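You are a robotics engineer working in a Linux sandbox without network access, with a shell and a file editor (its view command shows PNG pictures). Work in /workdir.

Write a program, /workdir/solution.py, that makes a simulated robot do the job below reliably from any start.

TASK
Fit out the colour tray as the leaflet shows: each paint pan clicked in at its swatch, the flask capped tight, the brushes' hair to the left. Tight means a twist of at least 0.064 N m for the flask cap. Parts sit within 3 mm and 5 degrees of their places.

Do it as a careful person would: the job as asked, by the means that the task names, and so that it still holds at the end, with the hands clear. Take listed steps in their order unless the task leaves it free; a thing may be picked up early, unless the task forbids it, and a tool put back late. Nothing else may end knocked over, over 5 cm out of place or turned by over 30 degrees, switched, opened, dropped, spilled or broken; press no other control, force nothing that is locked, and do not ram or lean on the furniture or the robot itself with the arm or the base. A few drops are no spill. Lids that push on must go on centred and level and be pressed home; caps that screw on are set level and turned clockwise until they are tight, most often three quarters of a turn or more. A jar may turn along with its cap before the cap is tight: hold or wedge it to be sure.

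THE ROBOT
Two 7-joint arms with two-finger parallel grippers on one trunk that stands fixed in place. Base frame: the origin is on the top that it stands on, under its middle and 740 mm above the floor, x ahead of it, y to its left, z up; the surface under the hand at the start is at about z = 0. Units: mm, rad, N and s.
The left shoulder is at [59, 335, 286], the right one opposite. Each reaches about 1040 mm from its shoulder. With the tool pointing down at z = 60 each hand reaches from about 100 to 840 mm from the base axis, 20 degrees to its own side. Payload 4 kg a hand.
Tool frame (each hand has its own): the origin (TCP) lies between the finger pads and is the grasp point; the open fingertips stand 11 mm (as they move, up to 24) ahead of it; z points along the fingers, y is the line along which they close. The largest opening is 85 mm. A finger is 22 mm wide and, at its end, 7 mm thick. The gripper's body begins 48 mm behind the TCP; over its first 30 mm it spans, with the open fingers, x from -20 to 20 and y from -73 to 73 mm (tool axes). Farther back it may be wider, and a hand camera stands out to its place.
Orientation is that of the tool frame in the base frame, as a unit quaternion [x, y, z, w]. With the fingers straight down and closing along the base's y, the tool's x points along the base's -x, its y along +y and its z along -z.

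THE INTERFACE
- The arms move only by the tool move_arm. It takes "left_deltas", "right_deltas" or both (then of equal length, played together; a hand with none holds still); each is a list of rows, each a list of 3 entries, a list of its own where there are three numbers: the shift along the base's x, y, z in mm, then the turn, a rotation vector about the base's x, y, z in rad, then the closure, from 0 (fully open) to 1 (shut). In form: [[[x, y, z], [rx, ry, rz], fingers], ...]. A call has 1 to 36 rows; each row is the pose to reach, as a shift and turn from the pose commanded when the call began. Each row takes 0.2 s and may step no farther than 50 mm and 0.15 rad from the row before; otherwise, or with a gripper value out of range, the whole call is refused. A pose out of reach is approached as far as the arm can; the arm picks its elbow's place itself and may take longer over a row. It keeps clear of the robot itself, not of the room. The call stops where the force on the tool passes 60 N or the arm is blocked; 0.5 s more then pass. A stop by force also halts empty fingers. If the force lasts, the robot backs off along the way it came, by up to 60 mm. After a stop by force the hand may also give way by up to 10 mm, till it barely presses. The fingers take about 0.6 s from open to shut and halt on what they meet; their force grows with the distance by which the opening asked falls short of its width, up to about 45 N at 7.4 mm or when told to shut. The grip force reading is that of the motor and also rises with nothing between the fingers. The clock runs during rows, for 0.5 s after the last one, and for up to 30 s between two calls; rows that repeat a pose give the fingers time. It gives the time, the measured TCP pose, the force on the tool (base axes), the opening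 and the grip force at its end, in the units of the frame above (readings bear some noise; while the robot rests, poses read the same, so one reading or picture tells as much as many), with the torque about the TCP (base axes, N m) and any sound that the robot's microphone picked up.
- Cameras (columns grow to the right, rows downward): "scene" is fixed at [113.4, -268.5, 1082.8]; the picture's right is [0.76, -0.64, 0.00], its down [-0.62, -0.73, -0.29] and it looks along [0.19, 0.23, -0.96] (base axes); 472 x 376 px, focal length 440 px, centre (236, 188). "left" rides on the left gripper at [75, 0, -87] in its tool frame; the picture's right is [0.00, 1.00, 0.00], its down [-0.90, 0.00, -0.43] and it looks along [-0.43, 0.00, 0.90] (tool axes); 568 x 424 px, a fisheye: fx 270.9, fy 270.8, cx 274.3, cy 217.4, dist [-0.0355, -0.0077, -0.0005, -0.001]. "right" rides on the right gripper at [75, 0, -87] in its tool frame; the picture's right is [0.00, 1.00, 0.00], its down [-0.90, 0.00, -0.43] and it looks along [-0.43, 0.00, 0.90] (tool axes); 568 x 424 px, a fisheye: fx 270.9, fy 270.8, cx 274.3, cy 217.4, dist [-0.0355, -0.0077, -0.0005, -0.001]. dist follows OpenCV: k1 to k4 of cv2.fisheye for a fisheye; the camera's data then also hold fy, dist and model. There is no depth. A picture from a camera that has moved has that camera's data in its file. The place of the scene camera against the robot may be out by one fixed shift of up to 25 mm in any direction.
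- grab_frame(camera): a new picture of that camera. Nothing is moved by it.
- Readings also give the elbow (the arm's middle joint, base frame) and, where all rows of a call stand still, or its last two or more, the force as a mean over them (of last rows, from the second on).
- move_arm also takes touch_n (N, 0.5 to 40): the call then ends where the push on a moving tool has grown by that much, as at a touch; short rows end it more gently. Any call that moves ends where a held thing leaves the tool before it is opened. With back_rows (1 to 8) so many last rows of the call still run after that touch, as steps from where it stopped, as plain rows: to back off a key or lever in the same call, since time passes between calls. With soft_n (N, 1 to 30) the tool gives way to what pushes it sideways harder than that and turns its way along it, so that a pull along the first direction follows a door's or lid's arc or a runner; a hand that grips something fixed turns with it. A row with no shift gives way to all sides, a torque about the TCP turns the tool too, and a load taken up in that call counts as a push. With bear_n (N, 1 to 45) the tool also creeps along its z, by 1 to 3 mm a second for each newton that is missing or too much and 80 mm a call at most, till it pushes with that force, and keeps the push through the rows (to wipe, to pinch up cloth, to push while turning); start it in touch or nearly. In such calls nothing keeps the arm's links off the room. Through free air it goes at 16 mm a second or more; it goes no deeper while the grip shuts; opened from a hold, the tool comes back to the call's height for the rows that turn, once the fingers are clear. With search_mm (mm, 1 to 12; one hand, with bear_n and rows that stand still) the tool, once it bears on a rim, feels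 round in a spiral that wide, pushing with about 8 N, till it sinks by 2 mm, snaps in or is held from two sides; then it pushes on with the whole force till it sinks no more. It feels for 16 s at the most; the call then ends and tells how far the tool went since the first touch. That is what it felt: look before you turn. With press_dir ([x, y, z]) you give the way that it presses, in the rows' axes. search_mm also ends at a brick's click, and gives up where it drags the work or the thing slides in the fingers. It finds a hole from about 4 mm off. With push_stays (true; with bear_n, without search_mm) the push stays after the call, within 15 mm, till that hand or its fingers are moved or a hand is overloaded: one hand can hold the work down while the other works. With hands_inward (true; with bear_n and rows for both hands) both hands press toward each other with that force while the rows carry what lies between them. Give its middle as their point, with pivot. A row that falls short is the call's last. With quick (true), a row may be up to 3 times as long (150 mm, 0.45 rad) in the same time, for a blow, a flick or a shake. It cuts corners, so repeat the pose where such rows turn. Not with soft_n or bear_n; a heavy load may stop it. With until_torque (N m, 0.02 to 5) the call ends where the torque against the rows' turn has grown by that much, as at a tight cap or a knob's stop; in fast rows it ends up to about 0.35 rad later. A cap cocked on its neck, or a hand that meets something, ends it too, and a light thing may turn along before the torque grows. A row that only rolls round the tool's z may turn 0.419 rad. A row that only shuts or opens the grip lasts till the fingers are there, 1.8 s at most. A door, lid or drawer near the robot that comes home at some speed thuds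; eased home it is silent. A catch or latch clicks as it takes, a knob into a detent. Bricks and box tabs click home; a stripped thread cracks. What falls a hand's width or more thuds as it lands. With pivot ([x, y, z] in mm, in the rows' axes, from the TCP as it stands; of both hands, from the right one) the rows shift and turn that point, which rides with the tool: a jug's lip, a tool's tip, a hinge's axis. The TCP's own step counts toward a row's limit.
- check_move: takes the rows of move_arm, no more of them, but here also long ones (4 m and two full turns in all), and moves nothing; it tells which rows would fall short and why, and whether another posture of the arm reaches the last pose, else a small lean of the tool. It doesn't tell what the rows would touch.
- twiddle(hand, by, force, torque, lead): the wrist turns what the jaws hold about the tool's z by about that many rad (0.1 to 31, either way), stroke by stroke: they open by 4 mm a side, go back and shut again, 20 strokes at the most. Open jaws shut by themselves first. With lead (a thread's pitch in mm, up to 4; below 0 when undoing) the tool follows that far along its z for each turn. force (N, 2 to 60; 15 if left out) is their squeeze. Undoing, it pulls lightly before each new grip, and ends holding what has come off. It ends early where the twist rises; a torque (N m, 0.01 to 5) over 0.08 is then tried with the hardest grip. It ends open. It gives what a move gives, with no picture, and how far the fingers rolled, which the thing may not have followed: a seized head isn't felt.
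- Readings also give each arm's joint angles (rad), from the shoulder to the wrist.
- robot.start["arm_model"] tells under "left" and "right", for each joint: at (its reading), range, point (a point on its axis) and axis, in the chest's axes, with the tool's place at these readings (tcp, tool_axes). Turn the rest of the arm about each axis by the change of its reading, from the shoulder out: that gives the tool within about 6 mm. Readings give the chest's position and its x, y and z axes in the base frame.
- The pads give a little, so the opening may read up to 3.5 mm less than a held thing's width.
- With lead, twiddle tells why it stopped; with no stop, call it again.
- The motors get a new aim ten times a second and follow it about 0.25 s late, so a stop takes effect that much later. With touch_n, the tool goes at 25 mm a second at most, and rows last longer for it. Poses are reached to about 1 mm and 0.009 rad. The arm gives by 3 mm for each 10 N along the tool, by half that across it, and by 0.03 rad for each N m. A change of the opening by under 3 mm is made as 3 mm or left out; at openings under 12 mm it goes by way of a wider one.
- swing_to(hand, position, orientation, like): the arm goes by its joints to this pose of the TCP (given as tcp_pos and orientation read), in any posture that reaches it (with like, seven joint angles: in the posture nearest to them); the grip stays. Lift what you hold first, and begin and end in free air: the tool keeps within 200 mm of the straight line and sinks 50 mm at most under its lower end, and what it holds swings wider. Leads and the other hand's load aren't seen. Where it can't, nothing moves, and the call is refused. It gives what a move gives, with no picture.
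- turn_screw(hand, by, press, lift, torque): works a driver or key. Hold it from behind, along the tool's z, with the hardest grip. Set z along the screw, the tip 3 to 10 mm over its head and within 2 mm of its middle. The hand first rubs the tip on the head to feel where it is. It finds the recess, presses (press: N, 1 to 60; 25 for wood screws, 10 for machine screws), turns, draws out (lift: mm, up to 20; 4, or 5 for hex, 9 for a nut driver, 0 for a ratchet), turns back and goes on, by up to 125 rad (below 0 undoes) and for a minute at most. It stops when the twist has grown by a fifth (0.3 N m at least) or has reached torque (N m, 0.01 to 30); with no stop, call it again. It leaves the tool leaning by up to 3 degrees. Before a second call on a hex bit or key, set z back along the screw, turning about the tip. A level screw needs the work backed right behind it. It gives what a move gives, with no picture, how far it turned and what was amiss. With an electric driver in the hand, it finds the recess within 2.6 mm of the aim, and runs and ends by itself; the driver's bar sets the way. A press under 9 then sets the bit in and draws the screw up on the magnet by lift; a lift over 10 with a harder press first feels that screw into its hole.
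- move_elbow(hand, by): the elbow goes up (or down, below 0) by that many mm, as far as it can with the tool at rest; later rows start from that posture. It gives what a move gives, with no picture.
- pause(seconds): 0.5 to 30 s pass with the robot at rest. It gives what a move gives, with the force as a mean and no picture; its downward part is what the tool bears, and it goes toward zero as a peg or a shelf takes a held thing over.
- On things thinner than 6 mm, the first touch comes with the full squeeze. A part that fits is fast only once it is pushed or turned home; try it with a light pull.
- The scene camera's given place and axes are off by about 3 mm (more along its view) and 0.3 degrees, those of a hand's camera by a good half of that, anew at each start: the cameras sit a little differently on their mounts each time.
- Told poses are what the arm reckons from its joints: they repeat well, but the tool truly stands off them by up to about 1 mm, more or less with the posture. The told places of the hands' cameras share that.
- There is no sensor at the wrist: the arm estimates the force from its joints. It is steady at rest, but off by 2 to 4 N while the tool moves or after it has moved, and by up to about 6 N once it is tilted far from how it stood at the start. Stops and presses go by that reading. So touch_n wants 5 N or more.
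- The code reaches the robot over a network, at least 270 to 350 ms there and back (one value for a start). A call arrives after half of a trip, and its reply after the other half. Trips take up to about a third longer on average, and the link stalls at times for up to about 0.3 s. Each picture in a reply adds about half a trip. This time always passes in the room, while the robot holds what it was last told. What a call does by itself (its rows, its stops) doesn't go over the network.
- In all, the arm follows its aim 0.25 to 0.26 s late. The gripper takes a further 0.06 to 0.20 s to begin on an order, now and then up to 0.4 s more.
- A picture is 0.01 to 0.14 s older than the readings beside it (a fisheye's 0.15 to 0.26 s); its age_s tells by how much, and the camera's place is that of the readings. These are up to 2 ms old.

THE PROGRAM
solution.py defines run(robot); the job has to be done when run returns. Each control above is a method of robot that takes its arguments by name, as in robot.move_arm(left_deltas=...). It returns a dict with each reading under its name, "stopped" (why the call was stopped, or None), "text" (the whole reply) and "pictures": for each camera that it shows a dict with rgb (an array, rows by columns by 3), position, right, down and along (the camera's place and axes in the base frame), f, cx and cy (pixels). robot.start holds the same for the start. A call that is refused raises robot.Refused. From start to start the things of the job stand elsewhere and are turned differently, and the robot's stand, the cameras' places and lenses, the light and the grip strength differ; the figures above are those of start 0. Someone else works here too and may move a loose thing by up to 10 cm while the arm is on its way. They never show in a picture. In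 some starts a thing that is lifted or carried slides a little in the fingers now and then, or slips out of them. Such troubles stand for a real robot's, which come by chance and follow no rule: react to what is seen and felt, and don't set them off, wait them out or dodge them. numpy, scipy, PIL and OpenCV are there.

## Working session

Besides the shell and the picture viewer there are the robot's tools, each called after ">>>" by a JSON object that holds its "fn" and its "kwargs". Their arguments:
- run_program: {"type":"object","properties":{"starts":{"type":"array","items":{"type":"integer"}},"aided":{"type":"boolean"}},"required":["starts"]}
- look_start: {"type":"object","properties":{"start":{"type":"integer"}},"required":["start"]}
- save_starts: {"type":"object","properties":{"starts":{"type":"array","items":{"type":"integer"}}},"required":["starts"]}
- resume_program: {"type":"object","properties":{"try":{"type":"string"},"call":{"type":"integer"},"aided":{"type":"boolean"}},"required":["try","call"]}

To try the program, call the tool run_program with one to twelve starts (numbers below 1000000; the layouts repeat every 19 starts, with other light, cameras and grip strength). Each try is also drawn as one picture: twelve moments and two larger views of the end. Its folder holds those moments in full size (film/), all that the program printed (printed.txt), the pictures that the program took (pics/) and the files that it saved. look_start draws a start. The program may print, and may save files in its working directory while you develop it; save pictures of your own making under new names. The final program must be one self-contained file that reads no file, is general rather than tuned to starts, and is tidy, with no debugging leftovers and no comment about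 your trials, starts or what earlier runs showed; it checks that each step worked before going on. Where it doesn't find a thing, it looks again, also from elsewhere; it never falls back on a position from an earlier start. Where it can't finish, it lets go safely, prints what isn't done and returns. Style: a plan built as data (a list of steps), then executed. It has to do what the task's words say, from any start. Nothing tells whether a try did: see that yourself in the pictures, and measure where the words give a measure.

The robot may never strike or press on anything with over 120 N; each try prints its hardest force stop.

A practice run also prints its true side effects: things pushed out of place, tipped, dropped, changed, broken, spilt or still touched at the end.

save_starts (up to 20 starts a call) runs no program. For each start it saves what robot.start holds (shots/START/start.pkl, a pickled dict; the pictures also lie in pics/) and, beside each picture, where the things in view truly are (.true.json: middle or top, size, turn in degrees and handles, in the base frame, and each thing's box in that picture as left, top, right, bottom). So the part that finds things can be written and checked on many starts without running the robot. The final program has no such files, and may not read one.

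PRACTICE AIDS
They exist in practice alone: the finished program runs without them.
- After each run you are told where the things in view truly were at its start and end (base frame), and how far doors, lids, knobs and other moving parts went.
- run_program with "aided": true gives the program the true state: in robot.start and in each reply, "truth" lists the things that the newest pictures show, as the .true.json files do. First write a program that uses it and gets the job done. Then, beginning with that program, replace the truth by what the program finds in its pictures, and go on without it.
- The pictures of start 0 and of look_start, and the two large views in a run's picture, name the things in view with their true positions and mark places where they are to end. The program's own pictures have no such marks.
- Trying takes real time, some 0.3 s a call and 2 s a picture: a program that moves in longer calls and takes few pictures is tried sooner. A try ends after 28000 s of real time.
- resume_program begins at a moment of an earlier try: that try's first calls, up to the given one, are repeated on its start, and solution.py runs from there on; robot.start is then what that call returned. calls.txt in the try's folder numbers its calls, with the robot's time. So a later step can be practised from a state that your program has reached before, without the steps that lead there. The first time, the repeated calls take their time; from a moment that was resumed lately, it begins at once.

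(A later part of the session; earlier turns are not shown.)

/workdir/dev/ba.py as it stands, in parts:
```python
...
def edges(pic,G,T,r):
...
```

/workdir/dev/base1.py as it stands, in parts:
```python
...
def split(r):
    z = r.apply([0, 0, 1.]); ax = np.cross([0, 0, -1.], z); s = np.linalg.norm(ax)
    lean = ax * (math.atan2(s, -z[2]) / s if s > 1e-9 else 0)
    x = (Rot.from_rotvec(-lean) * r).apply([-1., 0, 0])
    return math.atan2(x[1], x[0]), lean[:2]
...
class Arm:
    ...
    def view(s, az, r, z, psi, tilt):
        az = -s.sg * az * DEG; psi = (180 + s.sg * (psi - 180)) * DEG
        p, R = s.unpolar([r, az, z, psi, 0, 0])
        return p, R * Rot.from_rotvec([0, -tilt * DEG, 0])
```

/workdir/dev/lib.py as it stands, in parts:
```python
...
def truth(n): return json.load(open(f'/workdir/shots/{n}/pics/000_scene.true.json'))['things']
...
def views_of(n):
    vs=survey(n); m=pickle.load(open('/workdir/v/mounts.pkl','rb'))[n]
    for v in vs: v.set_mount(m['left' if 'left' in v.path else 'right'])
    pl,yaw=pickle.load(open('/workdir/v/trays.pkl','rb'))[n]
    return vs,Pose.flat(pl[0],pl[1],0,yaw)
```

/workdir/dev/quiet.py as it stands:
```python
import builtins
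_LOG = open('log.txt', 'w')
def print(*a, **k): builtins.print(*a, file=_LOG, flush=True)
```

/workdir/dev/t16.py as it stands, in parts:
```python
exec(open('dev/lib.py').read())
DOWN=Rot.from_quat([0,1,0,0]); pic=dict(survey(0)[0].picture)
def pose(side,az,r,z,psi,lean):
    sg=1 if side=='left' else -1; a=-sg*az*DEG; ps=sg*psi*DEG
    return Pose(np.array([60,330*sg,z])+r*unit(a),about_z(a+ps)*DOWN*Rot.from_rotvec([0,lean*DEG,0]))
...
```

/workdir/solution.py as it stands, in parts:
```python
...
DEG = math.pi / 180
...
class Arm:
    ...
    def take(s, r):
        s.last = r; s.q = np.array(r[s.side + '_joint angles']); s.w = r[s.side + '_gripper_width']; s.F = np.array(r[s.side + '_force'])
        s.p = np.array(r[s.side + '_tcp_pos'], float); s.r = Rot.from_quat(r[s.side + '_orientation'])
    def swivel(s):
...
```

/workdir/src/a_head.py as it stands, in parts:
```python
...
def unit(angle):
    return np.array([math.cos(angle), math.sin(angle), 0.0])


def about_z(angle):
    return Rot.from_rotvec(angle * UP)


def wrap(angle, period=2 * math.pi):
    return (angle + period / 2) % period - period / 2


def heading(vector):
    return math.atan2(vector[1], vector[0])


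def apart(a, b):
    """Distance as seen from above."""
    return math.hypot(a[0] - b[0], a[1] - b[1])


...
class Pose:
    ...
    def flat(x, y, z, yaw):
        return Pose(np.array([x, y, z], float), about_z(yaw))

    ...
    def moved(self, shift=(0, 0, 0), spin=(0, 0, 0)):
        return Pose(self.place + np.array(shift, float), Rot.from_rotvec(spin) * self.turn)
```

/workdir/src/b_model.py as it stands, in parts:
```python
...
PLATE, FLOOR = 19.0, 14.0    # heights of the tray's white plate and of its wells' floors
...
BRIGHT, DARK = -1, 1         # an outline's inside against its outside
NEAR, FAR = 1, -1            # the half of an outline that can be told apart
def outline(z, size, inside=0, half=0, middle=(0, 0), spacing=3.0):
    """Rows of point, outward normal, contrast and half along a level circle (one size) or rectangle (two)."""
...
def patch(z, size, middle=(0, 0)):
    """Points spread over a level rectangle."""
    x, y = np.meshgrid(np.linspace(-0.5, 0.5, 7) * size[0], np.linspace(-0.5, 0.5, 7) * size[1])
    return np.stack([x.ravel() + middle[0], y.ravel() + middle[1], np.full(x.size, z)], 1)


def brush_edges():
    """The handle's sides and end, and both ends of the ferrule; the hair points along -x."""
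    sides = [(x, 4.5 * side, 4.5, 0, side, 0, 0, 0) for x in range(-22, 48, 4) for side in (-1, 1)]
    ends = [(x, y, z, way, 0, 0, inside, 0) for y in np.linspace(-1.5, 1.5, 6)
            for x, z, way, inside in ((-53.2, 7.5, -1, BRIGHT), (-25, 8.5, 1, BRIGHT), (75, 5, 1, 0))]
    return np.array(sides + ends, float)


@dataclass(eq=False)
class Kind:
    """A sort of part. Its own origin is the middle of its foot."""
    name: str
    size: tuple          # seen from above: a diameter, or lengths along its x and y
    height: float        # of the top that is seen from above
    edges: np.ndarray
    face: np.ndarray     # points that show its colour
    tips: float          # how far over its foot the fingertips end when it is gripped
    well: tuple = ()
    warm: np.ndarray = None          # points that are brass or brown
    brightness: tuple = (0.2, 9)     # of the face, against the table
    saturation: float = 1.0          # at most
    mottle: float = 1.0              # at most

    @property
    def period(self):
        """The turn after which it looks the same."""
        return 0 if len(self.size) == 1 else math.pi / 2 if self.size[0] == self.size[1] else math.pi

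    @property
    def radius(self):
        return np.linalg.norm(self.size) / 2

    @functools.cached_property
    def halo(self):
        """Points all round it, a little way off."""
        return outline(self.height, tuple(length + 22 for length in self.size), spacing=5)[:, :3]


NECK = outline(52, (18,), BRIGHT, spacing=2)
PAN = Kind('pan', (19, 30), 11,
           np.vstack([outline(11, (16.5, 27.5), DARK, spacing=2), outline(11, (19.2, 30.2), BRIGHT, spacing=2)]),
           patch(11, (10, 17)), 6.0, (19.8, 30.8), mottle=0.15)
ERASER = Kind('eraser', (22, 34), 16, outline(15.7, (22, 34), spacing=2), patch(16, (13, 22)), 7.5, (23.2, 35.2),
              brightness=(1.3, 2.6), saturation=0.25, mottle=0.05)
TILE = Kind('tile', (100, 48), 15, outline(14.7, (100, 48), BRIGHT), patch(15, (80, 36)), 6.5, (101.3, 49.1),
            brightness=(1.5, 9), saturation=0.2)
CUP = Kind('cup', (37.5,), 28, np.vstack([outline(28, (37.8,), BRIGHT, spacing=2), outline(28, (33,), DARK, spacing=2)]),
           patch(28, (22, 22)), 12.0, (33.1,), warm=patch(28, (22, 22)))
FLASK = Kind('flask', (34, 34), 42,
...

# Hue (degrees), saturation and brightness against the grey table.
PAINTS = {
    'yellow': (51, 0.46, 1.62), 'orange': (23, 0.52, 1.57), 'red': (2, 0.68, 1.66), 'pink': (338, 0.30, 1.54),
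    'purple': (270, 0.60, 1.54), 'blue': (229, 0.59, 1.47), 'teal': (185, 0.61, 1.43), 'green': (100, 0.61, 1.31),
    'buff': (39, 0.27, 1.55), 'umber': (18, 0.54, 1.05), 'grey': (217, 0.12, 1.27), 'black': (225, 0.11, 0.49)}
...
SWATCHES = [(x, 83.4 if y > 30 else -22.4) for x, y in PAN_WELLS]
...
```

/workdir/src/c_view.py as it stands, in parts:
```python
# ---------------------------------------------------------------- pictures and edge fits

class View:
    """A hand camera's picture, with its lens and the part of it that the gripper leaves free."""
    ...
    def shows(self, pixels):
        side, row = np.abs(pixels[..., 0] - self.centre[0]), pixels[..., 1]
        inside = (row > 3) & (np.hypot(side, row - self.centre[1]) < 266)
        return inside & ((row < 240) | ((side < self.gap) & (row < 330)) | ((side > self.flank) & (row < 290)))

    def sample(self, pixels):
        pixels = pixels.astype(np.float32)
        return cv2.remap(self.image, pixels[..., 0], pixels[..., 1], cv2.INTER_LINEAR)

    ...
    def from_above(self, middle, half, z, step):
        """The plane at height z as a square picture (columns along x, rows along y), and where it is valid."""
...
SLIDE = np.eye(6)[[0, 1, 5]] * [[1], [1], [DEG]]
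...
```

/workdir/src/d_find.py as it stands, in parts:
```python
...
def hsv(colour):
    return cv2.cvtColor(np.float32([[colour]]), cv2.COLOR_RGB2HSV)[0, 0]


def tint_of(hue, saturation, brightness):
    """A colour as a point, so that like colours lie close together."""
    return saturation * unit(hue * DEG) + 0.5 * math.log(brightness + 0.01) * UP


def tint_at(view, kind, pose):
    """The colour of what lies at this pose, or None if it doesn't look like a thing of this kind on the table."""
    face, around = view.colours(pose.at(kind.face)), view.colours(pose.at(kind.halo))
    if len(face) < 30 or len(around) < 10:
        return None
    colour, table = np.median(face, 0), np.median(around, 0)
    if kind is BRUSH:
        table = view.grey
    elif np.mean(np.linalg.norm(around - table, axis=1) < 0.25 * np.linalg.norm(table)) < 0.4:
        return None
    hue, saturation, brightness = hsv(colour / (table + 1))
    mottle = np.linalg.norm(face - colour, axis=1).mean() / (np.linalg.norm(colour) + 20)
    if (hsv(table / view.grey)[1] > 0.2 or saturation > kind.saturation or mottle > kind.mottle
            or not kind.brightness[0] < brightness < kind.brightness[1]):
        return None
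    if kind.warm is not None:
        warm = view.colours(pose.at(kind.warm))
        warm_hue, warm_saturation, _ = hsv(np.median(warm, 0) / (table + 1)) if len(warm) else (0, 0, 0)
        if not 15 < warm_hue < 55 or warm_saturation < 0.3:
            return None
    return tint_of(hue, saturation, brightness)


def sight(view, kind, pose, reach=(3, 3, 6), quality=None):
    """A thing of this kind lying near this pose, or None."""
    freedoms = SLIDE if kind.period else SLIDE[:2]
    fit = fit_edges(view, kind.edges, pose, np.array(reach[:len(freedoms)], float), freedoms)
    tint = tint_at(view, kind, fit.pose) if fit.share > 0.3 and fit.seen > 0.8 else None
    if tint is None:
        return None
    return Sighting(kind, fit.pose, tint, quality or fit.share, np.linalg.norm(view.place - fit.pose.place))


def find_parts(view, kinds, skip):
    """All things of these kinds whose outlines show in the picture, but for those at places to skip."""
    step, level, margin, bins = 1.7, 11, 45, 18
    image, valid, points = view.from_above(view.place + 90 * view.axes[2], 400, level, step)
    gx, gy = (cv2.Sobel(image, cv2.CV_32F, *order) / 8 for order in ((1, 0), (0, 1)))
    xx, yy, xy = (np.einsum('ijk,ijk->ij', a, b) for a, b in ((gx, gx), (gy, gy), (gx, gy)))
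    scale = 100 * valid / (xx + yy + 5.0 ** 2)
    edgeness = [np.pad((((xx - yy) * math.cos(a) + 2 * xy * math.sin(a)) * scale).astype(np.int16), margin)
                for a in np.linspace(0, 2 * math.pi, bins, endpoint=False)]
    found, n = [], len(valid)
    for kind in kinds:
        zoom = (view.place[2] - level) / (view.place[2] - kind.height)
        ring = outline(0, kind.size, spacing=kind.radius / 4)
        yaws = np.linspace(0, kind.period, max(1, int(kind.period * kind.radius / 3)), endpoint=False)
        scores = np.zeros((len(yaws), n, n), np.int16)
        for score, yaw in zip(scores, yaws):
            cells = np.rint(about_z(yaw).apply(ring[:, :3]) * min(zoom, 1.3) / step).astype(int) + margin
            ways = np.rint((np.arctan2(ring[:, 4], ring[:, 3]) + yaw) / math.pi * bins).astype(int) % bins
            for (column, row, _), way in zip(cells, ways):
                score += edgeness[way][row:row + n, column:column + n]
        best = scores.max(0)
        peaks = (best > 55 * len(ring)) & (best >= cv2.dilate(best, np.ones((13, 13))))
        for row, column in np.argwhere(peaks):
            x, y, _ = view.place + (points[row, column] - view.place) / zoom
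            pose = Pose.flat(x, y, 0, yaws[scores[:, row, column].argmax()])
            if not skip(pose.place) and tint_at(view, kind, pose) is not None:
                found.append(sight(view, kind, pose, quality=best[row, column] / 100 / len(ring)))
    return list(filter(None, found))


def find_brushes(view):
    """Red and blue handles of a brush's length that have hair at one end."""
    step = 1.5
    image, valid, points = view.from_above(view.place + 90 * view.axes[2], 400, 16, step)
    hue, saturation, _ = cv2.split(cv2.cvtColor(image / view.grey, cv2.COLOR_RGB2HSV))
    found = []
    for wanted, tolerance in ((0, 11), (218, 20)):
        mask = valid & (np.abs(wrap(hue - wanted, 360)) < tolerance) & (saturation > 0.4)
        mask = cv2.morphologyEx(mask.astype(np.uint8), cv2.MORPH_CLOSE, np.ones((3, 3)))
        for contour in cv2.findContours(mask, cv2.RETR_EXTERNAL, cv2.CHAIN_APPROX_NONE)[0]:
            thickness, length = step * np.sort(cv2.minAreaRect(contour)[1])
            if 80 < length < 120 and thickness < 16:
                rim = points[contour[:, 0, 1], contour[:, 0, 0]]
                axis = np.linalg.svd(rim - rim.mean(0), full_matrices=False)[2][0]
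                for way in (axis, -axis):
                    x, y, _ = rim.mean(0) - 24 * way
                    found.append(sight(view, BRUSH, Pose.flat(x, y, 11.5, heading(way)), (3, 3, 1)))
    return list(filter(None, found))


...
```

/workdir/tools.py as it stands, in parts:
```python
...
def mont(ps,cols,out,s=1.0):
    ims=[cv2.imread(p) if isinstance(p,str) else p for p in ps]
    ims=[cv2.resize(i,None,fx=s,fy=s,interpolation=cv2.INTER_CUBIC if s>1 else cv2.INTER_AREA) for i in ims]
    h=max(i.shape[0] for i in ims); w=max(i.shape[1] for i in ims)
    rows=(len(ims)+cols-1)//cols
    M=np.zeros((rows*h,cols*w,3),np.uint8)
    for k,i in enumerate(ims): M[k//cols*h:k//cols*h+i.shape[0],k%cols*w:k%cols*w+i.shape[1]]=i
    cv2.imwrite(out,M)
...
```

```bash
cd /workdir
python - <<'E'
s=open('/workdir/src/b_model.py').read()
a=s.index('@dataclass(eq=False)\nclass Kind'); b=s.index('# Hue (degrees)')
s=s[:a]+'''@dataclass(eq=False)
class Kind:
    """A sort of part. Its own origin is the middle of its foot."""
    name: str
    size: tuple          # seen from above: a diameter, or lengths along its x and y
    height: float        # of the top that is seen from above
    symmetry: int        # how many turns about z leave it the same
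    edges: np.ndarray
    face: np.ndarray     # points that show its colour
    tips: float          # how far over its foot the fingertips end when it is gripped
    well: tuple = ()
    warm: np.ndarray = None          # points that are brass or brown
    warmth: float = 0.3              # their saturation, at least
    brightness: tuple = (0.2, 9)     # of the face, against the table
    saturation: float = 1.0          # at most
    mottle: float = 1.0              # at most

    @property
    def round(self):
        return len(self.size) == 1

    @property
    def radius(self):
        return np.linalg.norm(self.size) / 2

    @property
    def top(self):
        return self.edges[:, 2].max()

    @functools.cached_property
    def halo(self):
        """Points all round it, a little way off."""
        return outline(self.height, tuple(length + 22 for length in self.size), spacing=5)[:, :3]


PAN = Kind('pan', (19, 30), 11, 2,
           np.vstack([outline(11, (16.5, 27.5), DARK, spacing=2), outline(11, (19.2, 30.2), BRIGHT, spacing=2)]),
           patch(11, (10, 17)), 6.0, (19.8, 30.8), mottle=0.15)
ERASER = Kind('eraser', (22, 34), 16, 2, outline(15.7, (22, 34), spacing=2), patch(16, (13, 22)), 7.5, (23.2, 35.2),
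              brightness=(1.3, 2.6), saturation=0.25, mottle=0.05)
TILE = Kind('tile', (100, 48), 15, 2, outline(14.7, (100, 48), BRIGHT), patch(15, (80, 36)), 7.0, (101.3, 49.1),
            brightness=(1.5, 9), saturation=0.2)
CUP = Kind('cup', (37.5,), 28, 12,
           np.vstack([outline(28, (37.8,), BRIGHT, spacing=2), outline(28, (33,), DARK, spacing=2)]),
           patch(28, (22, 22)), 12.0, (33.1,), warm=patch(28, (22, 22)))
FLASK = Kind('flask', (34, 34), 42, 4,
             np.vstack([outline(41.5, (33.7, 33.7), 0, FAR), outline(52, (18,), BRIGHT, spacing=2),
                        outline(0.5, (33.7, 33.7), DARK, NEAR)]),
             outline(42, (27, 27), spacing=2)[:, :3], 18.0, (35.2, 35.2),
             warm=patch(52, (11, 11)), brightness=(0, 1.5), saturation=0.5)
CAP = Kind('cap', (25.5,), 13, 12,
           np.vstack([outline(12.7, (25.3,), spacing=2), outline(0.3, (25.5,), DARK, NEAR)]),
           patch(13, (14, 14)), 3.0, warm=patch(13, (14, 14)), mottle=0.085)
BRUSH = Kind('brush', (150, 9), 9, 1, brush_edges(), patch(5, (70, 5), (15, 0)), -1.0,
             warm=patch(5, (6, 1), (-58, 0)), warmth=0.1)

'''+s[b:]
open('/workdir/src/b_model.py','w').write(s)

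s=open('/workdir/src/d_find.py').read()
a=s.index('@dataclass\nclass Sighting'); b=s.index('def hsv')
s=s[:a]+'''@dataclass(eq=False)
class Sighting:
    kind: Kind
    pose: Pose
    tint: np.ndarray     # its colour, as tint_of gives it
    share: float         # of its edges that were found
    distance: float      # from the camera
    score: float = 0.9   # how well its outline stood out
    votes: list = field(default_factory=list)    # the share in each picture that should show it

    @property
    def support(self):
        return np.count_nonzero(self.votes)

    @property
    def quality(self):
        agreement = (self.support + 0.5) / (len(self.votes) + 1)
        return self.score * agreement + 0.3 * sum(self.votes) / max(self.support, 1)

    def overlaps(self, other):
        return apart(self.pose.place, other.pose.place) < 0.4 * (min(self.kind.size) + min(other.kind.size))

    def repeats(self, other):
        return self.kind is other.kind and apart(self.pose.place, other.pose.place) < 5

    def put_to_vote(self, view):
        again = sight(view, self.kind, self.pose)
        if again and apart(again.pose.place, self.pose.place) < 3.5:
            self.votes.append(again.share)
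        elif view.covers(self.pose.at(self.kind.edges[:, :3])):
            self.votes.append(0.0)


'''+s[b:]
s=s.replace("if not 15 < warm_hue < 55 or warm_saturation < 0.3:","if not 12 < warm_hue < 55 or warm_saturation < kind.warmth:")
s=s.replace("def sight(view, kind, pose, reach=(3, 3, 6), quality=None):","def sight(view, kind, pose, reach=(3, 3, 6), score=0.9):")
s=s.replace("freedoms = SLIDE if kind.period else SLIDE[:2]","freedoms = SLIDE[:2] if kind.round else SLIDE")
s=s.replace("return Sighting(kind, fit.pose, tint, quality or fit.share, np.linalg.norm(view.place - fit.pose.place))","return Sighting(kind, fit.pose, tint, fit.share, np.linalg.norm(view.place - fit.pose.place), score)")
s=s.replace("""        yaws = np.linspace(0, kind.period, max(1, int(kind.period * kind.radius / 3)), endpoint=False)
""","""        yaws = [0] if kind.round else np.linspace(0, 2 * math.pi / kind.symmetry,
                                                  int(2 * kind.radius / kind.symmetry), endpoint=False)
""")
s=s.replace("quality=best[row, column]","score=best[row, column]")
a=s.index("                for way in (axis, -axis):"); 
s=s[:a]+'''                poses = [Pose.flat(*(rim.mean(0) - 24 * way)[:2], 11.5, heading(way)) for way in (axis, -axis)]
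                both = filter(None, (sight(view, BRUSH, pose, (3, 3, 1)) for pose in poses))
                found.append(max(both, key=lambda one: one.share, default=None))
    return list(filter(None, found))


'''
open('/workdir/src/d_find.py','w').write(s)

s=open('/workdir/src/c_view.py').read()
s=s.replace('''    def sample(self, pixels):''','''    def covers(self, points):
        """Whether these points show, and from near enough."""
        return np.linalg.norm(points.mean(0) - self.place) < 480 and self.shows(self.pixels(points)).mean() > 0.95

    def bare(self, points):
        """For each point, whether the bare table shows at it or behind it."""
        pixels = self.pixels(points)
        colours = self.sample(pixels[None])[0] / self.grey
        light = colours.max(1)
        return self.shows(pixels) & (np.ptp(colours, axis=1) < 0.18 * light) & (light > 0.55) & (light < 1.35)

    def sample(self, pixels):''')
open('/workdir/src/c_view.py','w').write(s)
E
cat > dev/t18.py <<'E'
exec(open('dev/lib.py').read())
cv2.setNumThreads(1)
tiles=[]
for n in (0,5,9,12):
    vs,tray=views_of(n)
    x,y=np.meshgrid(np.arange(700,-100,-4.),np.arange(650,-650,-4.),indexing='ij'); im=np.zeros(x.shape+(3,),np.uint8)
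    for ch,z in enumerate((0,45,100)):
        P=np.stack([x.ravel(),y.ravel(),np.full(x.size,z)],1); ok=np.zeros(len(P),bool)
        for v in vs: ok|=np.concatenate([v.bare(P[i:i+30000]) for i in range(0,len(P),30000)])
        im[...,ch]=255*ok.reshape(x.shape)
    tiles.append(im)
mont(tiles,2,'v/a.png',1.5)
# swatches
names=list(PAINTS); ref=np.array([tint_of(*c) for c in PAINTS.values()]); allsw=[]
for n in range(19):
    vs,tray=views_of(n); T=[]
    for sw in SWATCHES:
        P=tray.at(patch(PLATE,(14,4),sw)); c=[np.median(v.colours(P),0)/v.grey for v in vs if v.covers(P)]
        T.append(tint_of(*hsv(np.median(c,0))))
    T=np.array(T); allsw.append(T); D=np.linalg.norm(T[:,None]-ref,axis=2); r,c=linear_sum_assignment(D**2)
    print(n,(c==np.arange(12)).all(),D[r,c].max().round(2),end=' | ')
E
timeout 300 python dev/t18.py
```

```text
0 True 0.15 | 1 True 0.13 | 2 True 0.14 | 3 True 0.12 | 4 True 0.12 | 5 True 0.15 | 6 True 0.12 | 7 True 0.16 | 8 True 0.12 | 9 True 0.16 | 10 True 0.21 | 11 True 0.15 | 12 True 0.18 | 13 True 0.47 | 14 True 0.14 | 15 True 0.15 | 16 True 0.2 | 17 True 0.18 | 18 True 0.23 | 
```

View /workdir/v/a.png

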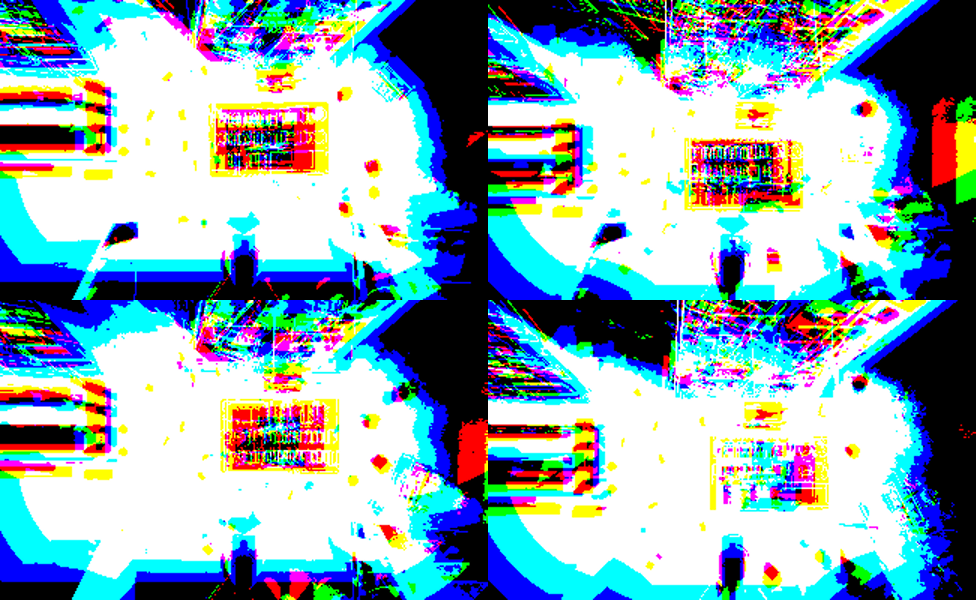

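```bash
cd /workdir; python - <<'E'
s=open('/workdir/src/c_view.py').read()
a=s.index('    def bare(self'); b=s.index('    def sample(')
s=s[:a]+s[b:]
open('/workdir/src/c_view.py','w').write(s)
E
cat > dev/t18.py <<'E'
exec(open('dev/lib.py').read())
cv2.setNumThreads(1)
tiles=[]
for n in (0,2,5,9,10,12,13,15):
    vs,tray=views_of(n); seen=bare=0
    for v in vs:
        im,valid,P=v.from_above((300,0),700,0,5); _,s,val=cv2.split(cv2.cvtColor(im/v.grey,cv2.COLOR_RGB2HSV))
        w=valid*(300/np.linalg.norm(P-v.place,axis=2))**4
        seen=seen+w; bare=bare+w*((s<.22)&(val>.4)&(val<1.45))
    m=(bare>.5*seen).astype(np.uint8); o=cv2.morphologyEx(cv2.morphologyEx(m,cv2.MORPH_CLOSE,np.ones((2,2))),cv2.MORPH_OPEN,np.ones((5,5)))
    im=np.dstack([m*255,o*255,o*255]).astype(np.uint8)
    for t in truth(n): cv2.circle(im,(int((t['centre'][0]+400)/5),int((t['centre'][1]+700)/5)),1,(0,0,255),-1)
    tiles.append(im[:,50:230].transpose(1,0,2)[::-1,::-1].copy())
mont(tiles,3,'v/a.png',1.3)
E
timeout 300 python dev/t18.py
```

```text
(no output)
```

View /workdir/v/a.png

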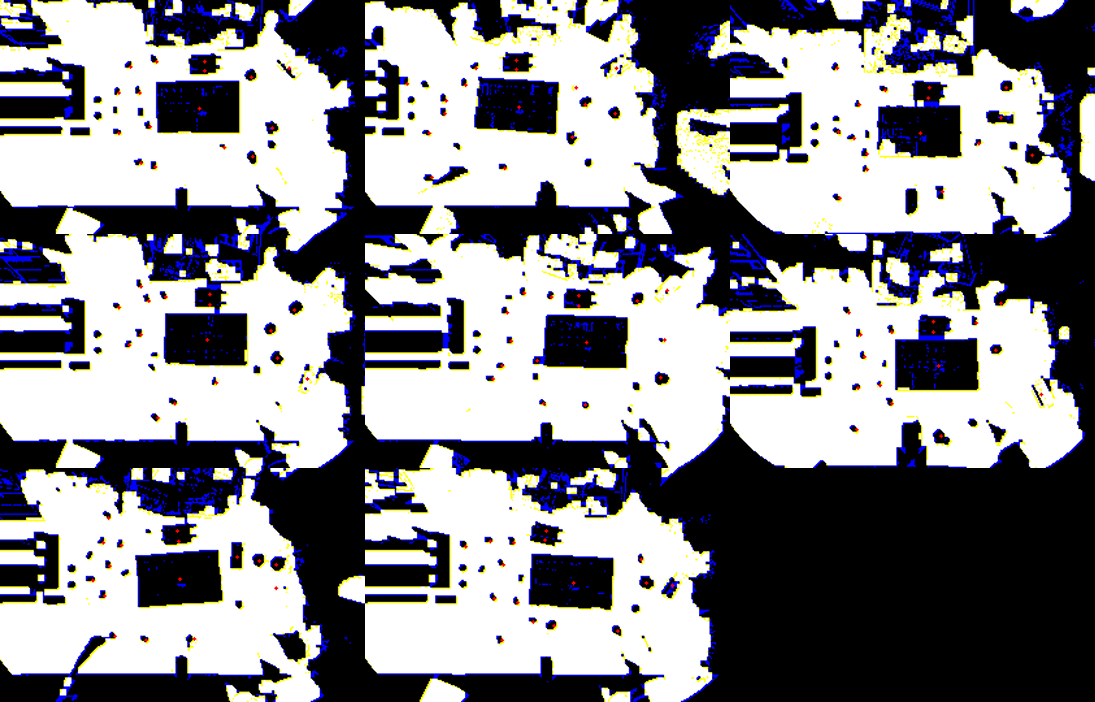

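```bash
cd /workdir; python - <<'E'
s=open('/workdir/src/c_view.py').read()
s=s.replace('''    def sample(self, pixels):''','''    def shows_table(self, points):
        """Whether there is only bare table at these points."""
        if not self.covers(points):
            return False
        colours = self.colours(points) / self.grey
        light = colours.max(1)
        return np.mean((np.ptp(colours, axis=1) < 0.25 * light) & (light > 0.5) & (light < 1.35)) > 0.98

    def sample(self, pixels):''')
open('/workdir/src/c_view.py','w').write(s)
E
cat > src/e_arm.py <<'E'
# ---------------------------------------------------------------- the arms

DOWN = Rot.from_quat([0, 1, 0, 0])
UPPER_ARM, FOREARM, HAND = 420.8, 314.3, 309.5    # the last from the wrist to the TCP
LEAST_SPAN, MOST_SPAN = 252.0, 690.0              # from the shoulder to the wrist
OPEN = 85.0


class Mishap(Exception):
    """Something didn't go as it should; the message tells what."""


def tool_turn(yaw, lean):
    """Fingers down, closing across the yaw and leaning about that line (below 0: toward the camera)."""
    return about_z(yaw) * DOWN * Rot.from_rotvec([0, lean, 0])


def yaw_and_lean(turn):
    yaw = heading(turn.apply([0, 1.0, 0])) - math.pi / 2
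    return yaw, math.asin(-turn.apply(UP) @ unit(yaw))


def fingertips(opening):
    """How far the fingertips stand ahead of the TCP."""
    return math.sqrt(57 ** 2 - (opening / 2 - 6) ** 2) - 33.1


def hand_balls(opening):
    """The fingers, knuckles, camera and wrist as rows of middle and radius, in the tool's axes."""
    tip, inner = fingertips(opening), opening / 2
    finger = [(x, inner + 3.5, tip - 3.5, 3.5) for x in (-7.5, 0, 7.5)]
    finger += [(x, inner + 6, tip - 18, 6) for x in (-5, 5)]
    finger += [(0, inner + 13, tip - 40, 13), (0, inner / 2 + 32, -58, 20)]
    body = [(75, 0, -100, 28), (45, 0, -120, 28), (0, 0, -100, 42)] + [(0, 0, z, 48) for z in (-160, -230, -HAND)]
    return np.array([(x, side * y, z, r) for x, y, z, r in finger for side in (-1, 1)] + body, float)


def steps_along(path):
    """Poses along a path (a function of 0 to 1), no farther apart than a row may step."""
    count = 1
    while True:
        poses = [path(k / count) for k in range(count + 1)]
        excess = max(max(np.linalg.norm(a.place - b.place) / 48, (a.turn * b.turn.inv()).magnitude() / 0.145)
                     for a, b in zip(poses, poses[1:]))
        if excess <= 1:
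            return poses[1:]
        count = math.ceil(count * excess)


def line(start, goal):
    spin = (goal.turn * start.turn.inv()).as_rotvec()
    return steps_along(lambda t: start.moved(t * (goal.place - start.place), t * spin))


def raised(pose, height):
    return pose.moved(max(0.0, height - pose.place[2]) * UP)


class Arm:
    def __init__(self, robot, side):
        self.robot, self.side = robot, side
        self.outward = 1 if side == 'left' else -1
        self.shoulder = np.array([60.0, 330.0 * self.outward, 286.0])
        self.reply = robot.start
        self.opening = OPEN          # as last asked for
        self.mount = np.zeros(6)     # how the camera sits against its told place

    def reading(self, name):
        return np.array(self.reply[f'{self.side}_{name}'], float)

    @property
    def pose(self):
        return Pose(self.reading('tcp_pos'), Rot.from_quat(self.reading('orientation')))

    @property
    def width(self):
        return float(self.reading('gripper_width'))

    def look(self):
        self.reply = self.robot.grab_frame(camera=self.side)
        return View(self.reply['pictures'][self.side], self.width, self.mount)

    def station(self, bearing, radius, height, roll, lean):
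        """A pose given in degrees and mm about the shoulder, mirrored for the two arms."""
        bearing = -self.outward * bearing * DEG
        return Pose(self.shoulder * [1, 1, 0] + radius * unit(bearing) + height * UP,
                    tool_turn(bearing + self.outward * roll * DEG, lean * DEG))

    def wrist(self, pose):
        return pose.at([0, 0, -HAND]) - self.shoulder

    def polar(self, pose, roll_near=math.pi):
        """The wrist's radius, bearing and height from the shoulder, the tool's roll from that bearing, its lean."""
        wrist, (yaw, lean) = self.wrist(pose), yaw_and_lean(pose.turn)
        bearing = heading(wrist)
        return np.array([math.hypot(*wrist[:2]), bearing, wrist[2], roll_near + wrap(yaw - bearing - roll_near), lean])

    def from_polar(self, polar):
        radius, bearing, height, roll, lean = polar
        radius = max(radius, math.sqrt(max(0.0, (LEAST_SPAN - 3) ** 2 - height ** 2)))
        turn = tool_turn(bearing + roll, lean)
        return Pose(self.shoulder + radius * unit(bearing) + height * UP + turn.apply(HAND * UP), turn)

    def reaches(self, pose):
        """The last joint can't roll the camera through the side that faces the shoulder."""
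        _, bearing, _, roll, _ = self.polar(pose)
        span = np.linalg.norm(self.wrist(pose))
        return LEAST_SPAN < span < MOST_SPAN and abs(roll - math.pi) < 163 * DEG and abs(bearing) < 160 * DEG

    def forearm_balls(self, pose):
        """The forearm with the elbow up, thicker toward the elbow, whose place is less sure."""
        wrist = self.wrist(pose)
        span = np.linalg.norm(wrist)
        rise = math.asin(wrist[2] / span) + math.acos((UPPER_ARM ** 2 + span ** 2 - FOREARM ** 2) / (2 * UPPER_ARM * span))
        elbow = UPPER_ARM * (math.cos(rise) * unit(heading(wrist)) + math.sin(rise) * UP)
        return np.array([(*(self.shoulder + wrist + t * (elbow - wrist)), 48 + 25 * t) for t in (0.25, 0.5, 0.75, 1)])

    def route(self, start, goal, height):
        """Straight up to the height, round the shoulder, and straight down."""
        rolled = math.pi - self.outward * self.reading('joint angles')[6]
        near = rolled if apart(start.place, self.pose.place) < 1 else math.pi
        first, last = raised(start, height), raised(goal, height)
        a, b = self.polar(first, near), self.polar(last)
        rise = line(start, first) + [first] if first.place[2] > start.place[2] + 5 else []
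        fall = [last] + line(last, goal) if last.place[2] > goal.place[2] + 5 else []
        return rise + steps_along(lambda t: self.from_polar(a + t * (b - a)) if t else first if rise else start) + fall

    def rows(self, poses, openings):
        here = self.pose
        return [[list(pose.place - here.place), list((pose.turn * here.turn.inv()).as_rotvec()), 1 - opening / OPEN]
                for pose, opening in zip(poses, openings)]

    def can_follow(self, poses):
        poses = poses[::-1][::math.ceil(len(poses) / 36)][::-1]
        reply = self.robot.check_move(**{f'{self.side}_deltas': self.rows(poses, itertools.repeat(self.opening))})
        return 'fall short' not in reply['text']

    def move(self, poses, opening=None, **options):
        """Runs through the poses; returns why it was stopped, or None."""
        self.opening = self.opening if opening is None else opening
        for first in range(0, len(poses), 36):
            rows = self.rows(poses[first:first + 36], itertools.repeat(self.opening))
            self.reply = self.robot.move_arm(**{f'{self.side}_deltas': rows}, **options)
            if self.reply['stopped']:
                break
        return self.reply['stopped']

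    def feel_to(self, goal, force=10):
        """Goes slowly and straight toward the pose, and stops at a touch."""
        return self.move(line(self.pose, goal), touch_n=force)

    def grip(self, opening):
        self.move([self.pose], opening)

    def travel(self, goal, height, opening=None):
        self.mind_elbow()
        stopped = self.move(self.route(self.pose, goal, height) + [goal], opening)
        if stopped or np.linalg.norm(self.pose.place - goal.place) > 6:
            raise Mishap(f'the {self.side} hand did not arrive: {stopped or "out of reach"}')

    def mind_elbow(self):
        """Brings the elbow back up if it has drifted to one side."""
        aside = (self.reading('elbow') - self.shoulder) @ unit(heading(self.wrist(self.pose)) + math.pi / 2)
        if abs(aside) > 140:
            self.reply = self.robot.move_elbow(hand=self.side, by=150)


E
cat > dev/x7.py <<'E'
def run(robot):
    L,R=Arm(robot,'left'),Arm(robot,'right')
    def show(A,tag=''):
        r=A.reply; extra=[l for l in r['text'].split('\n') if not l.startswith(('left_','right_','chest','time_s'))]
        print('%6.1f'%r['time_s'],tag,A.side,A.pose.place,np.round(np.degrees(yaw_and_lean(A.pose.turn)),1),'w',A.width,'F',A.reading('force'),'M',A.reading('moment'),'q',np.round(A.reading('joint angles'),2),r['stopped'] or '',extra or '')
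    T={}
    def truth(A,*names):
        v=A.look()
        for t in A.reply['truth']:
            T[t['name']]=t
            if any(n in t['name'] for n in names): print('   T',t)
        return v
    for t in robot.start['truth']: T[t['name']]=t
    def P(name,z=0): t=T[name]; return Pose.flat(*t['centre'][:2],z,t['yaw']*DEG)
    def hold(kind,yaw,lean,width):
        turn=tool_turn(yaw,lean); tips=max(kind.tips,1.5+11*abs(math.sin(lean))) if lean else kind.tips
        return Pose(tips*UP-fingertips(width)*turn.apply(UP),turn)
    def best(A,pose,holds): return min((h for h in holds if A.reaches(pose*h)),key=lambda h:abs(A.polar(pose*h)[3]-math.pi))
    def pick(A,pose,h,w,extra=18):
        g=pose*h; A.travel(g.moved(35*UP),120,w+extra); show(A,'hover'); truth(A)
        A.feel_to(g); show(A,'down'); A.grip(max(0,w-8)); show(A,'grip')
    def release(A,w):
        A.grip(w+10); show(A,'open'); A.move(line(A.pose,A.pose.moved(40*UP))); show(A,'up')
    print(robot.check_move(right_deltas=R.rows([Pose(np.array([20,-20,150.]),tool_turn(-1.5,0))],[85]))['text'])
    if P('square water flask').place[0]>300:
        L.travel(L.station(0,300,240,35,0),200)
        for st in [(-10,240,240,35,0),(-10,240,240,70,-10),(40,300,190,70,25),(50,300,190,105,0),(10,300,240,180,10)]:
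            R.travel(R.station(*st),150); show(R,'look'); truth(R,'cap')
        f=P('square water flask'); h=best(R,f,[hold(FLASK,k*math.pi/2,0,34) for k in range(4)])
        pick(R,f,h,34)
        home=P('colour tray')*Pose.flat(62,60,FLOOR,0); home=min((home.moved(spin=k*math.pi/2*UP) for k in range(4)),key=lambda p:abs(R.polar(p*h)[3]-math.pi))
        R.travel((home*h).moved(25*UP),120); show(R,'over'); truth(R,'flask','tray')
        R.feel_to((home*h).moved(-2*UP),7); show(R,'in')
        if R.pose.place[2]>(home*h).place[2]+2.5: R.move([R.pose]*3,bear_n=12,search_mm=3); show(R,'search')
        release(R,34); truth(R,'flask','tray')
        c=Pose.flat(217,-399,0,0); h=min((hold(CAP,k*DEG,-20*DEG,25.5) for k in range(0,360,15)),key=lambda h:abs(heading(R.wrist(c*h))-heading(c.place-R.shoulder))-R.polar(c*h)[0])
        print('can',R.can_follow(R.route(R.pose,c*h,120)))
        pick(R,c,h,25.5)
        s=Pose.flat(340,-340,0,0); R.travel((s*h).moved(15*UP),80); show(R,'stage'); R.feel_to((s*h).moved(-2*UP),6); show(R,'set'); release(R,26)
        h=best(R,s,[hold(CAP,k*DEG,0,25.5) for k in range(0,360,15)]); pick(R,s,h,25.5)
        neck=P('square water flask',FLOOR+52); az=heading(neck.place-R.shoulder)
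        top=Pose(neck.place+h.place,tool_turn(az+335*DEG,0))
        R.travel(top.moved(8*UP),120); show(R,'over neck'); truth(R,'flask','cap')
        R.feel_to(top.moved(-14*UP),6); show(R,'touch'); truth(R,'flask','cap')
        for k in range(11):
            p=R.pose; R.move([p.moved(spin=-.25*(i+1)*UP) for i in range(2)],bear_n=5,until_torque=.1); show(R,'turn')
            if R.reply['stopped']: break
        truth(R,'flask','cap','tray')
        R.reply=robot.twiddle(hand='right',by=6,force=25,torque=.12,lead=2.5); show(R,'twiddle')
        truth(R,'flask','cap','tray'); R.opening=40; R.move(line(R.pose,R.pose.moved(40*UP))); truth(R,'flask','cap','tray')
    else:
        R.travel(R.station(0,300,240,35,0),200)
        for st in [(-10,240,240,35,0),(-10,240,240,70,-10),(40,300,190,70,25),(50,300,190,105,0),(10,300,240,180,10)]:
            L.travel(L.station(*st),150); show(L,'look'); truth(L)
        for name,y,off in (('blue pocket brush',-78,0),('red pocket brush',-50,1.5)):
            b=P(name,11.5); h=best(L,b,[hold(BRUSH,k*math.pi,0,9) for k in range(2)]); pick(L,b,h,9,15)
            home=P('colour tray')*Pose.flat(-54,y+off,NOTCH,0)
            L.travel((home*h).moved(40*UP),100); show(L,'over'); truth(L,name,'tray')
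            L.feel_to((home*h).moved(-2*UP),7); show(L,'in'); truth(L,name,'tray')
            release(L,9); truth(L,name,'tray')
        o=P('orange paint pan'); H=[hold(PAN,k*math.pi/2,-l*DEG,(30,19)[k%2]) for l in (10,20,30,35,40) for k in range(4)]
        k,h=[(k,h) for k,h in enumerate(H) if L.reaches(o*h)][0]; w=(30,19)[k%2]; print(k,L.polar(o*h))
        print('can',L.can_follow(L.route(L.pose,o*h,120)))
        pick(L,o,h,w)
        s=Pose.flat(170,60,0,o.yaw+heading(np.array([170,60,0])-L.shoulder)-heading(L.wrist(o*h))+.9)
        L.travel((s*h).moved(15*UP),80); show(L,'stage'); truth(L,'orange'); L.feel_to((s*h).moved(-2*UP),6); show(L,'set'); release(L,w); truth(L,'orange')
        L.travel(L.station(0,330,200,20,0),150); show(L); L.move(L.route(L.pose,L.station(0,330,200,300,0),150)); show(L,'long roll')
E
cat dev/quiet.py src/[a-e]_*.py dev/x7.py > solution.py; python -c "
import ast;ast.parse(open('solution.py').read())"
```

```text
(no output)
```

>>> {"fn": "run_program", "kwargs": {"starts": [4,1], "aided": true}}

```text
start 4: the program crashed; ended at 13 s after 5 calls; force stops 0; side effects: none; picture: runs/012_start4/film.png
truly, at the start (base frame, mm): colour tray middle [346.0, -140.0, 17.0], turned -91.0 degrees; square water flask middle [325.0, -355.0, 26.0], turned -96.0 degrees; brass dipper cup middle [490.0, -262.0, 14.0], turned -28.0 degrees; brass dipper cup middle [372.0, -415.0, 14.0], turned 60.0 degrees; putty eraser middle [126.0, -210.0, 8.0], turned 89.0 degrees; china mixing tile middle [455.0, -402.0, 8.0], turned 76.0 degrees; red pocket brush middle [519.0, -130.0, 16.0], turned -90.0 degrees; blue pocket brush middle [482.0, -130.0, 16.0], turned -90.0 degrees; yellow paint pan middle [259.0,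 50.0, 6.0], turned -95.0 degrees; orange paint pan middle [107.0, 89.0, 6.0], turned -27.0 degrees; red paint pan middle [514.0, 77.0, 6.0], turned -71.0 degrees; pink paint pan middle [373.0, 137.0, 6.0], turned -111.0 degrees; purple paint pan middle [486.0, 176.0, 6.0], turned -47.0 degrees; blue paint pan middle [190.0, -23.0, 6.0], turned -90.0 degrees; teal paint pan middle [327.0, 185.0, 6.0], turned 110.0 degrees; green paint pan middle [436.0, 109.0, 6.0], turned -99.0 degrees
truly, at the end (base frame, mm): colour tray middle [346.0, -140.0, 17.0], turned -91.0 degrees; square water flask middle [325.0, -355.0, 26.0], turned -96.0 degrees; brass dipper cup middle [490.0, -262.0, 14.0], turned -28.0 degrees; brass dipper cup middle [372.0, -415.0, 14.0], turned 60.0 degrees; putty eraser middle [126.0, -210.0, 8.0], turned 89.0 degrees; china mixing tile middle [455.0, -402.0, 8.0], turned 76.0 degrees; red pocket brush middle [519.0, -130.0, 16.0], turned -90.0 degrees; blue pocket brush middle [482.0, -130.0, 16.0], turned -90.0 degrees; yellow paint pan middle [259.0, 50.0, 6.0], turned -95.0 degrees; orange paint pan middle [107.0, 89.0, 6.0], turned -27.0 degrees; red paint pan middle [514.0, 77.0, 6.0], turned -71.0 degrees; pink paint pan middle [373.0, 137.0, 6.0], turned -111.0 degrees; purple paint pan middle [486.0, 176.0, 6.0], turned -47.0 degrees; blue paint pan middle [190.0, -23.0, 6.0], turned -90.0 degrees; teal paint pan middle [327.0, 185.0, 6.0], turned 110.0 degrees; green paint pan middle [436.0, 109.0, 6.0], turned -99.0 degrees
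Traceback (most recent call last):
  File "solution.py", line 693, in run
    R.travel(R.station(*st),150); show(R,'look'); truth(R,'cap')
                                                  ~~~~~^^^^^^^^^
  File "solution.py", line 673, in truth
    v=A.look()
  File "solution.py", line 579, in look
    return View(self.reply['pictures'][self.side], self.width, self.mount)
                                                   ^^^^^^^^^^
  File "solution.py", line 575, in width
    return float(self.reading('gripper_width'))
                 ~~~~~~~~~~~~^^^^^^^^^^^^^^^^^
  File "solution.py", line 567, in reading
    return np.array(self.reply[f'{self.side}_{name}'], float)
                    ~~~~~~~~~~^^^^^^^^^^^^^^^^^^^^^^^
KeyError: 'right_gripper_width'

start 1: the program crashed; ended at 8 s after 5 calls; force stops 0; side effects: none; picture: runs/012_start1/film.png
truly, at the start (base frame, mm): colour tray middle [338.0, 20.0, 17.0], turned -90.0 degrees; square water flask middle [158.0, -53.0, 26.0], turned 171.0 degrees; brass dipper cup middle [218.0, -209.0, 14.0], turned -76.0 degrees; brass dipper cup middle [482.0, -149.0, 14.0], turned 74.0 degrees; putty eraser middle [379.0, -199.0, 8.0], turned -62.0 degrees; china mixing tile middle [488.0, -239.0, 8.0], turned -91.0 degrees; red pocket brush middle [508.0, 7.0, 16.0], turned -90.0 degrees; blue pocket brush middle [471.0, 7.0, 16.0], turned -90.0 degrees; yellow paint pan middle [490.0, 141.0, 6.0], turned -99.0 degrees; orange paint pan middle [22.0, 256.0, 6.0], turned 12.0 degrees; red paint pan middle [502.0, 209.0, 6.0], turned -68.0 degrees; pink paint pan middle [273.0, 270.0, 6.0], turned -95.0 degrees; purple paint pan middle [412.0, 416.0, 6.0], turned 54.0 degrees; blue paint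 pan middle [135.0, 170.0, 6.0], turned -124.0 degrees; teal paint pan middle [384.0, 265.0, 6.0], turned 11.0 degrees; green paint pan middle [493.0, 300.0, 6.0], turned -116.0 degrees
truly, at the end (base frame, mm): colour tray middle [338.0, 20.0, 17.0], turned -90.0 degrees; square water flask middle [158.0, -53.0, 26.0], turned 171.0 degrees; brass dipper cup middle [218.0, -209.0, 14.0], turned -76.0 degrees; brass dipper cup middle [482.0, -149.0, 14.0], turned 74.0 degrees; putty eraser middle [379.0, -199.0, 8.0], turned -62.0 degrees; china mixing tile middle [488.0, -239.0, 8.0], turned -91.0 degrees; red pocket brush middle [508.0, 7.0, 16.0], turned -90.0 degrees; blue pocket brush middle [471.0, 7.0, 16.0], turned -90.0 degrees; yellow paint pan middle [490.0, 141.0, 6.0], turned -99.0 degrees; orange paint pan middle [22.0, 256.0, 6.0], turned 12.0 degrees; red paint pan middle [502.0, 209.0, 6.0], turned -68.0 degrees; pink paint pan middle [273.0, 270.0, 6.0], turned -95.0 degrees; purple paint pan middle [412.0, 416.0, 6.0], turned 54.0 degrees; blue paint pan middle [135.0, 170.0, 6.0], turned -124.0 degrees; teal paint pan middle [384.0, 265.0, 6.0], turned 11.0 degrees; green paint pan middle [493.0, 300.0, 6.0], turned -116.0 degrees
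Traceback (most recent call last):
  File "solution.py", line 719, in run
    L.travel(L.station(*st),150); show(L,'look'); truth(L)
                                                  ~~~~~^^^
  File "solution.py", line 673, in truth
    v=A.look()
  File "solution.py", line 579, in look
    return View(self.reply['pictures'][self.side], self.width, self.mount)
                                                   ^^^^^^^^^^
  File "solution.py", line 575, in width
    return float(self.reading('gripper_width'))
                 ~~~~~~~~~~~~^^^^^^^^^^^^^^^^^
  File "solution.py", line 567, in reading
    return np.array(self.reply[f'{self.side}_{name}'], float)
                    ~~~~~~~~~~^^^^^^^^^^^^^^^^^^^^^^^
KeyError: 'left_gripper_width'
```

```bash
cd /workdir; python - <<'E'
s=open('src/e_arm.py').read()
s=s.replace("""        self.reply = self.robot.grab_frame(camera=self.side)
        return View(self.reply['pictures'][self.side], self.width, self.mount)""","""        return View(self.robot.grab_frame(camera=self.side)['pictures'][self.side], self.width, self.mount)""")
open('src/e_arm.py','w').write(s)
s=open('dev/x7.py').read()
s=s.replace("""        v=A.look()
        for t in A.reply['truth']:""","""        v=robot.grab_frame(camera=A.side)
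        for t in v['truth']:""").replace("print('   T',t)","print('   T',{k:x for k,x in t.items() if k not in ('box','size')})")
open('dev/x7.py','w').write(s)
E
cat runs/012_start1/log.txt; cat dev/quiet.py src/[a-e]_*.py dev/x7.py > solution.py
```

```text
right hand would fall short: row 1 (row 1: the arm would meet the robot's body; short by 21.0 mm and 0.07 rad; no clear posture reaches the last pose from here)
   7.5 look left [296.  372.1 239.5] [45.   0.2] w 85.2 F [-0.1 -0.4 -0.7] M [ 0.28 -0.15  0.01] q [-0.45 -0.07 -0.24  2.16 -0.03  1.05  2.58]  ["left joints allow a turn about the tool's z of: [0.524, -5.585]"]
```

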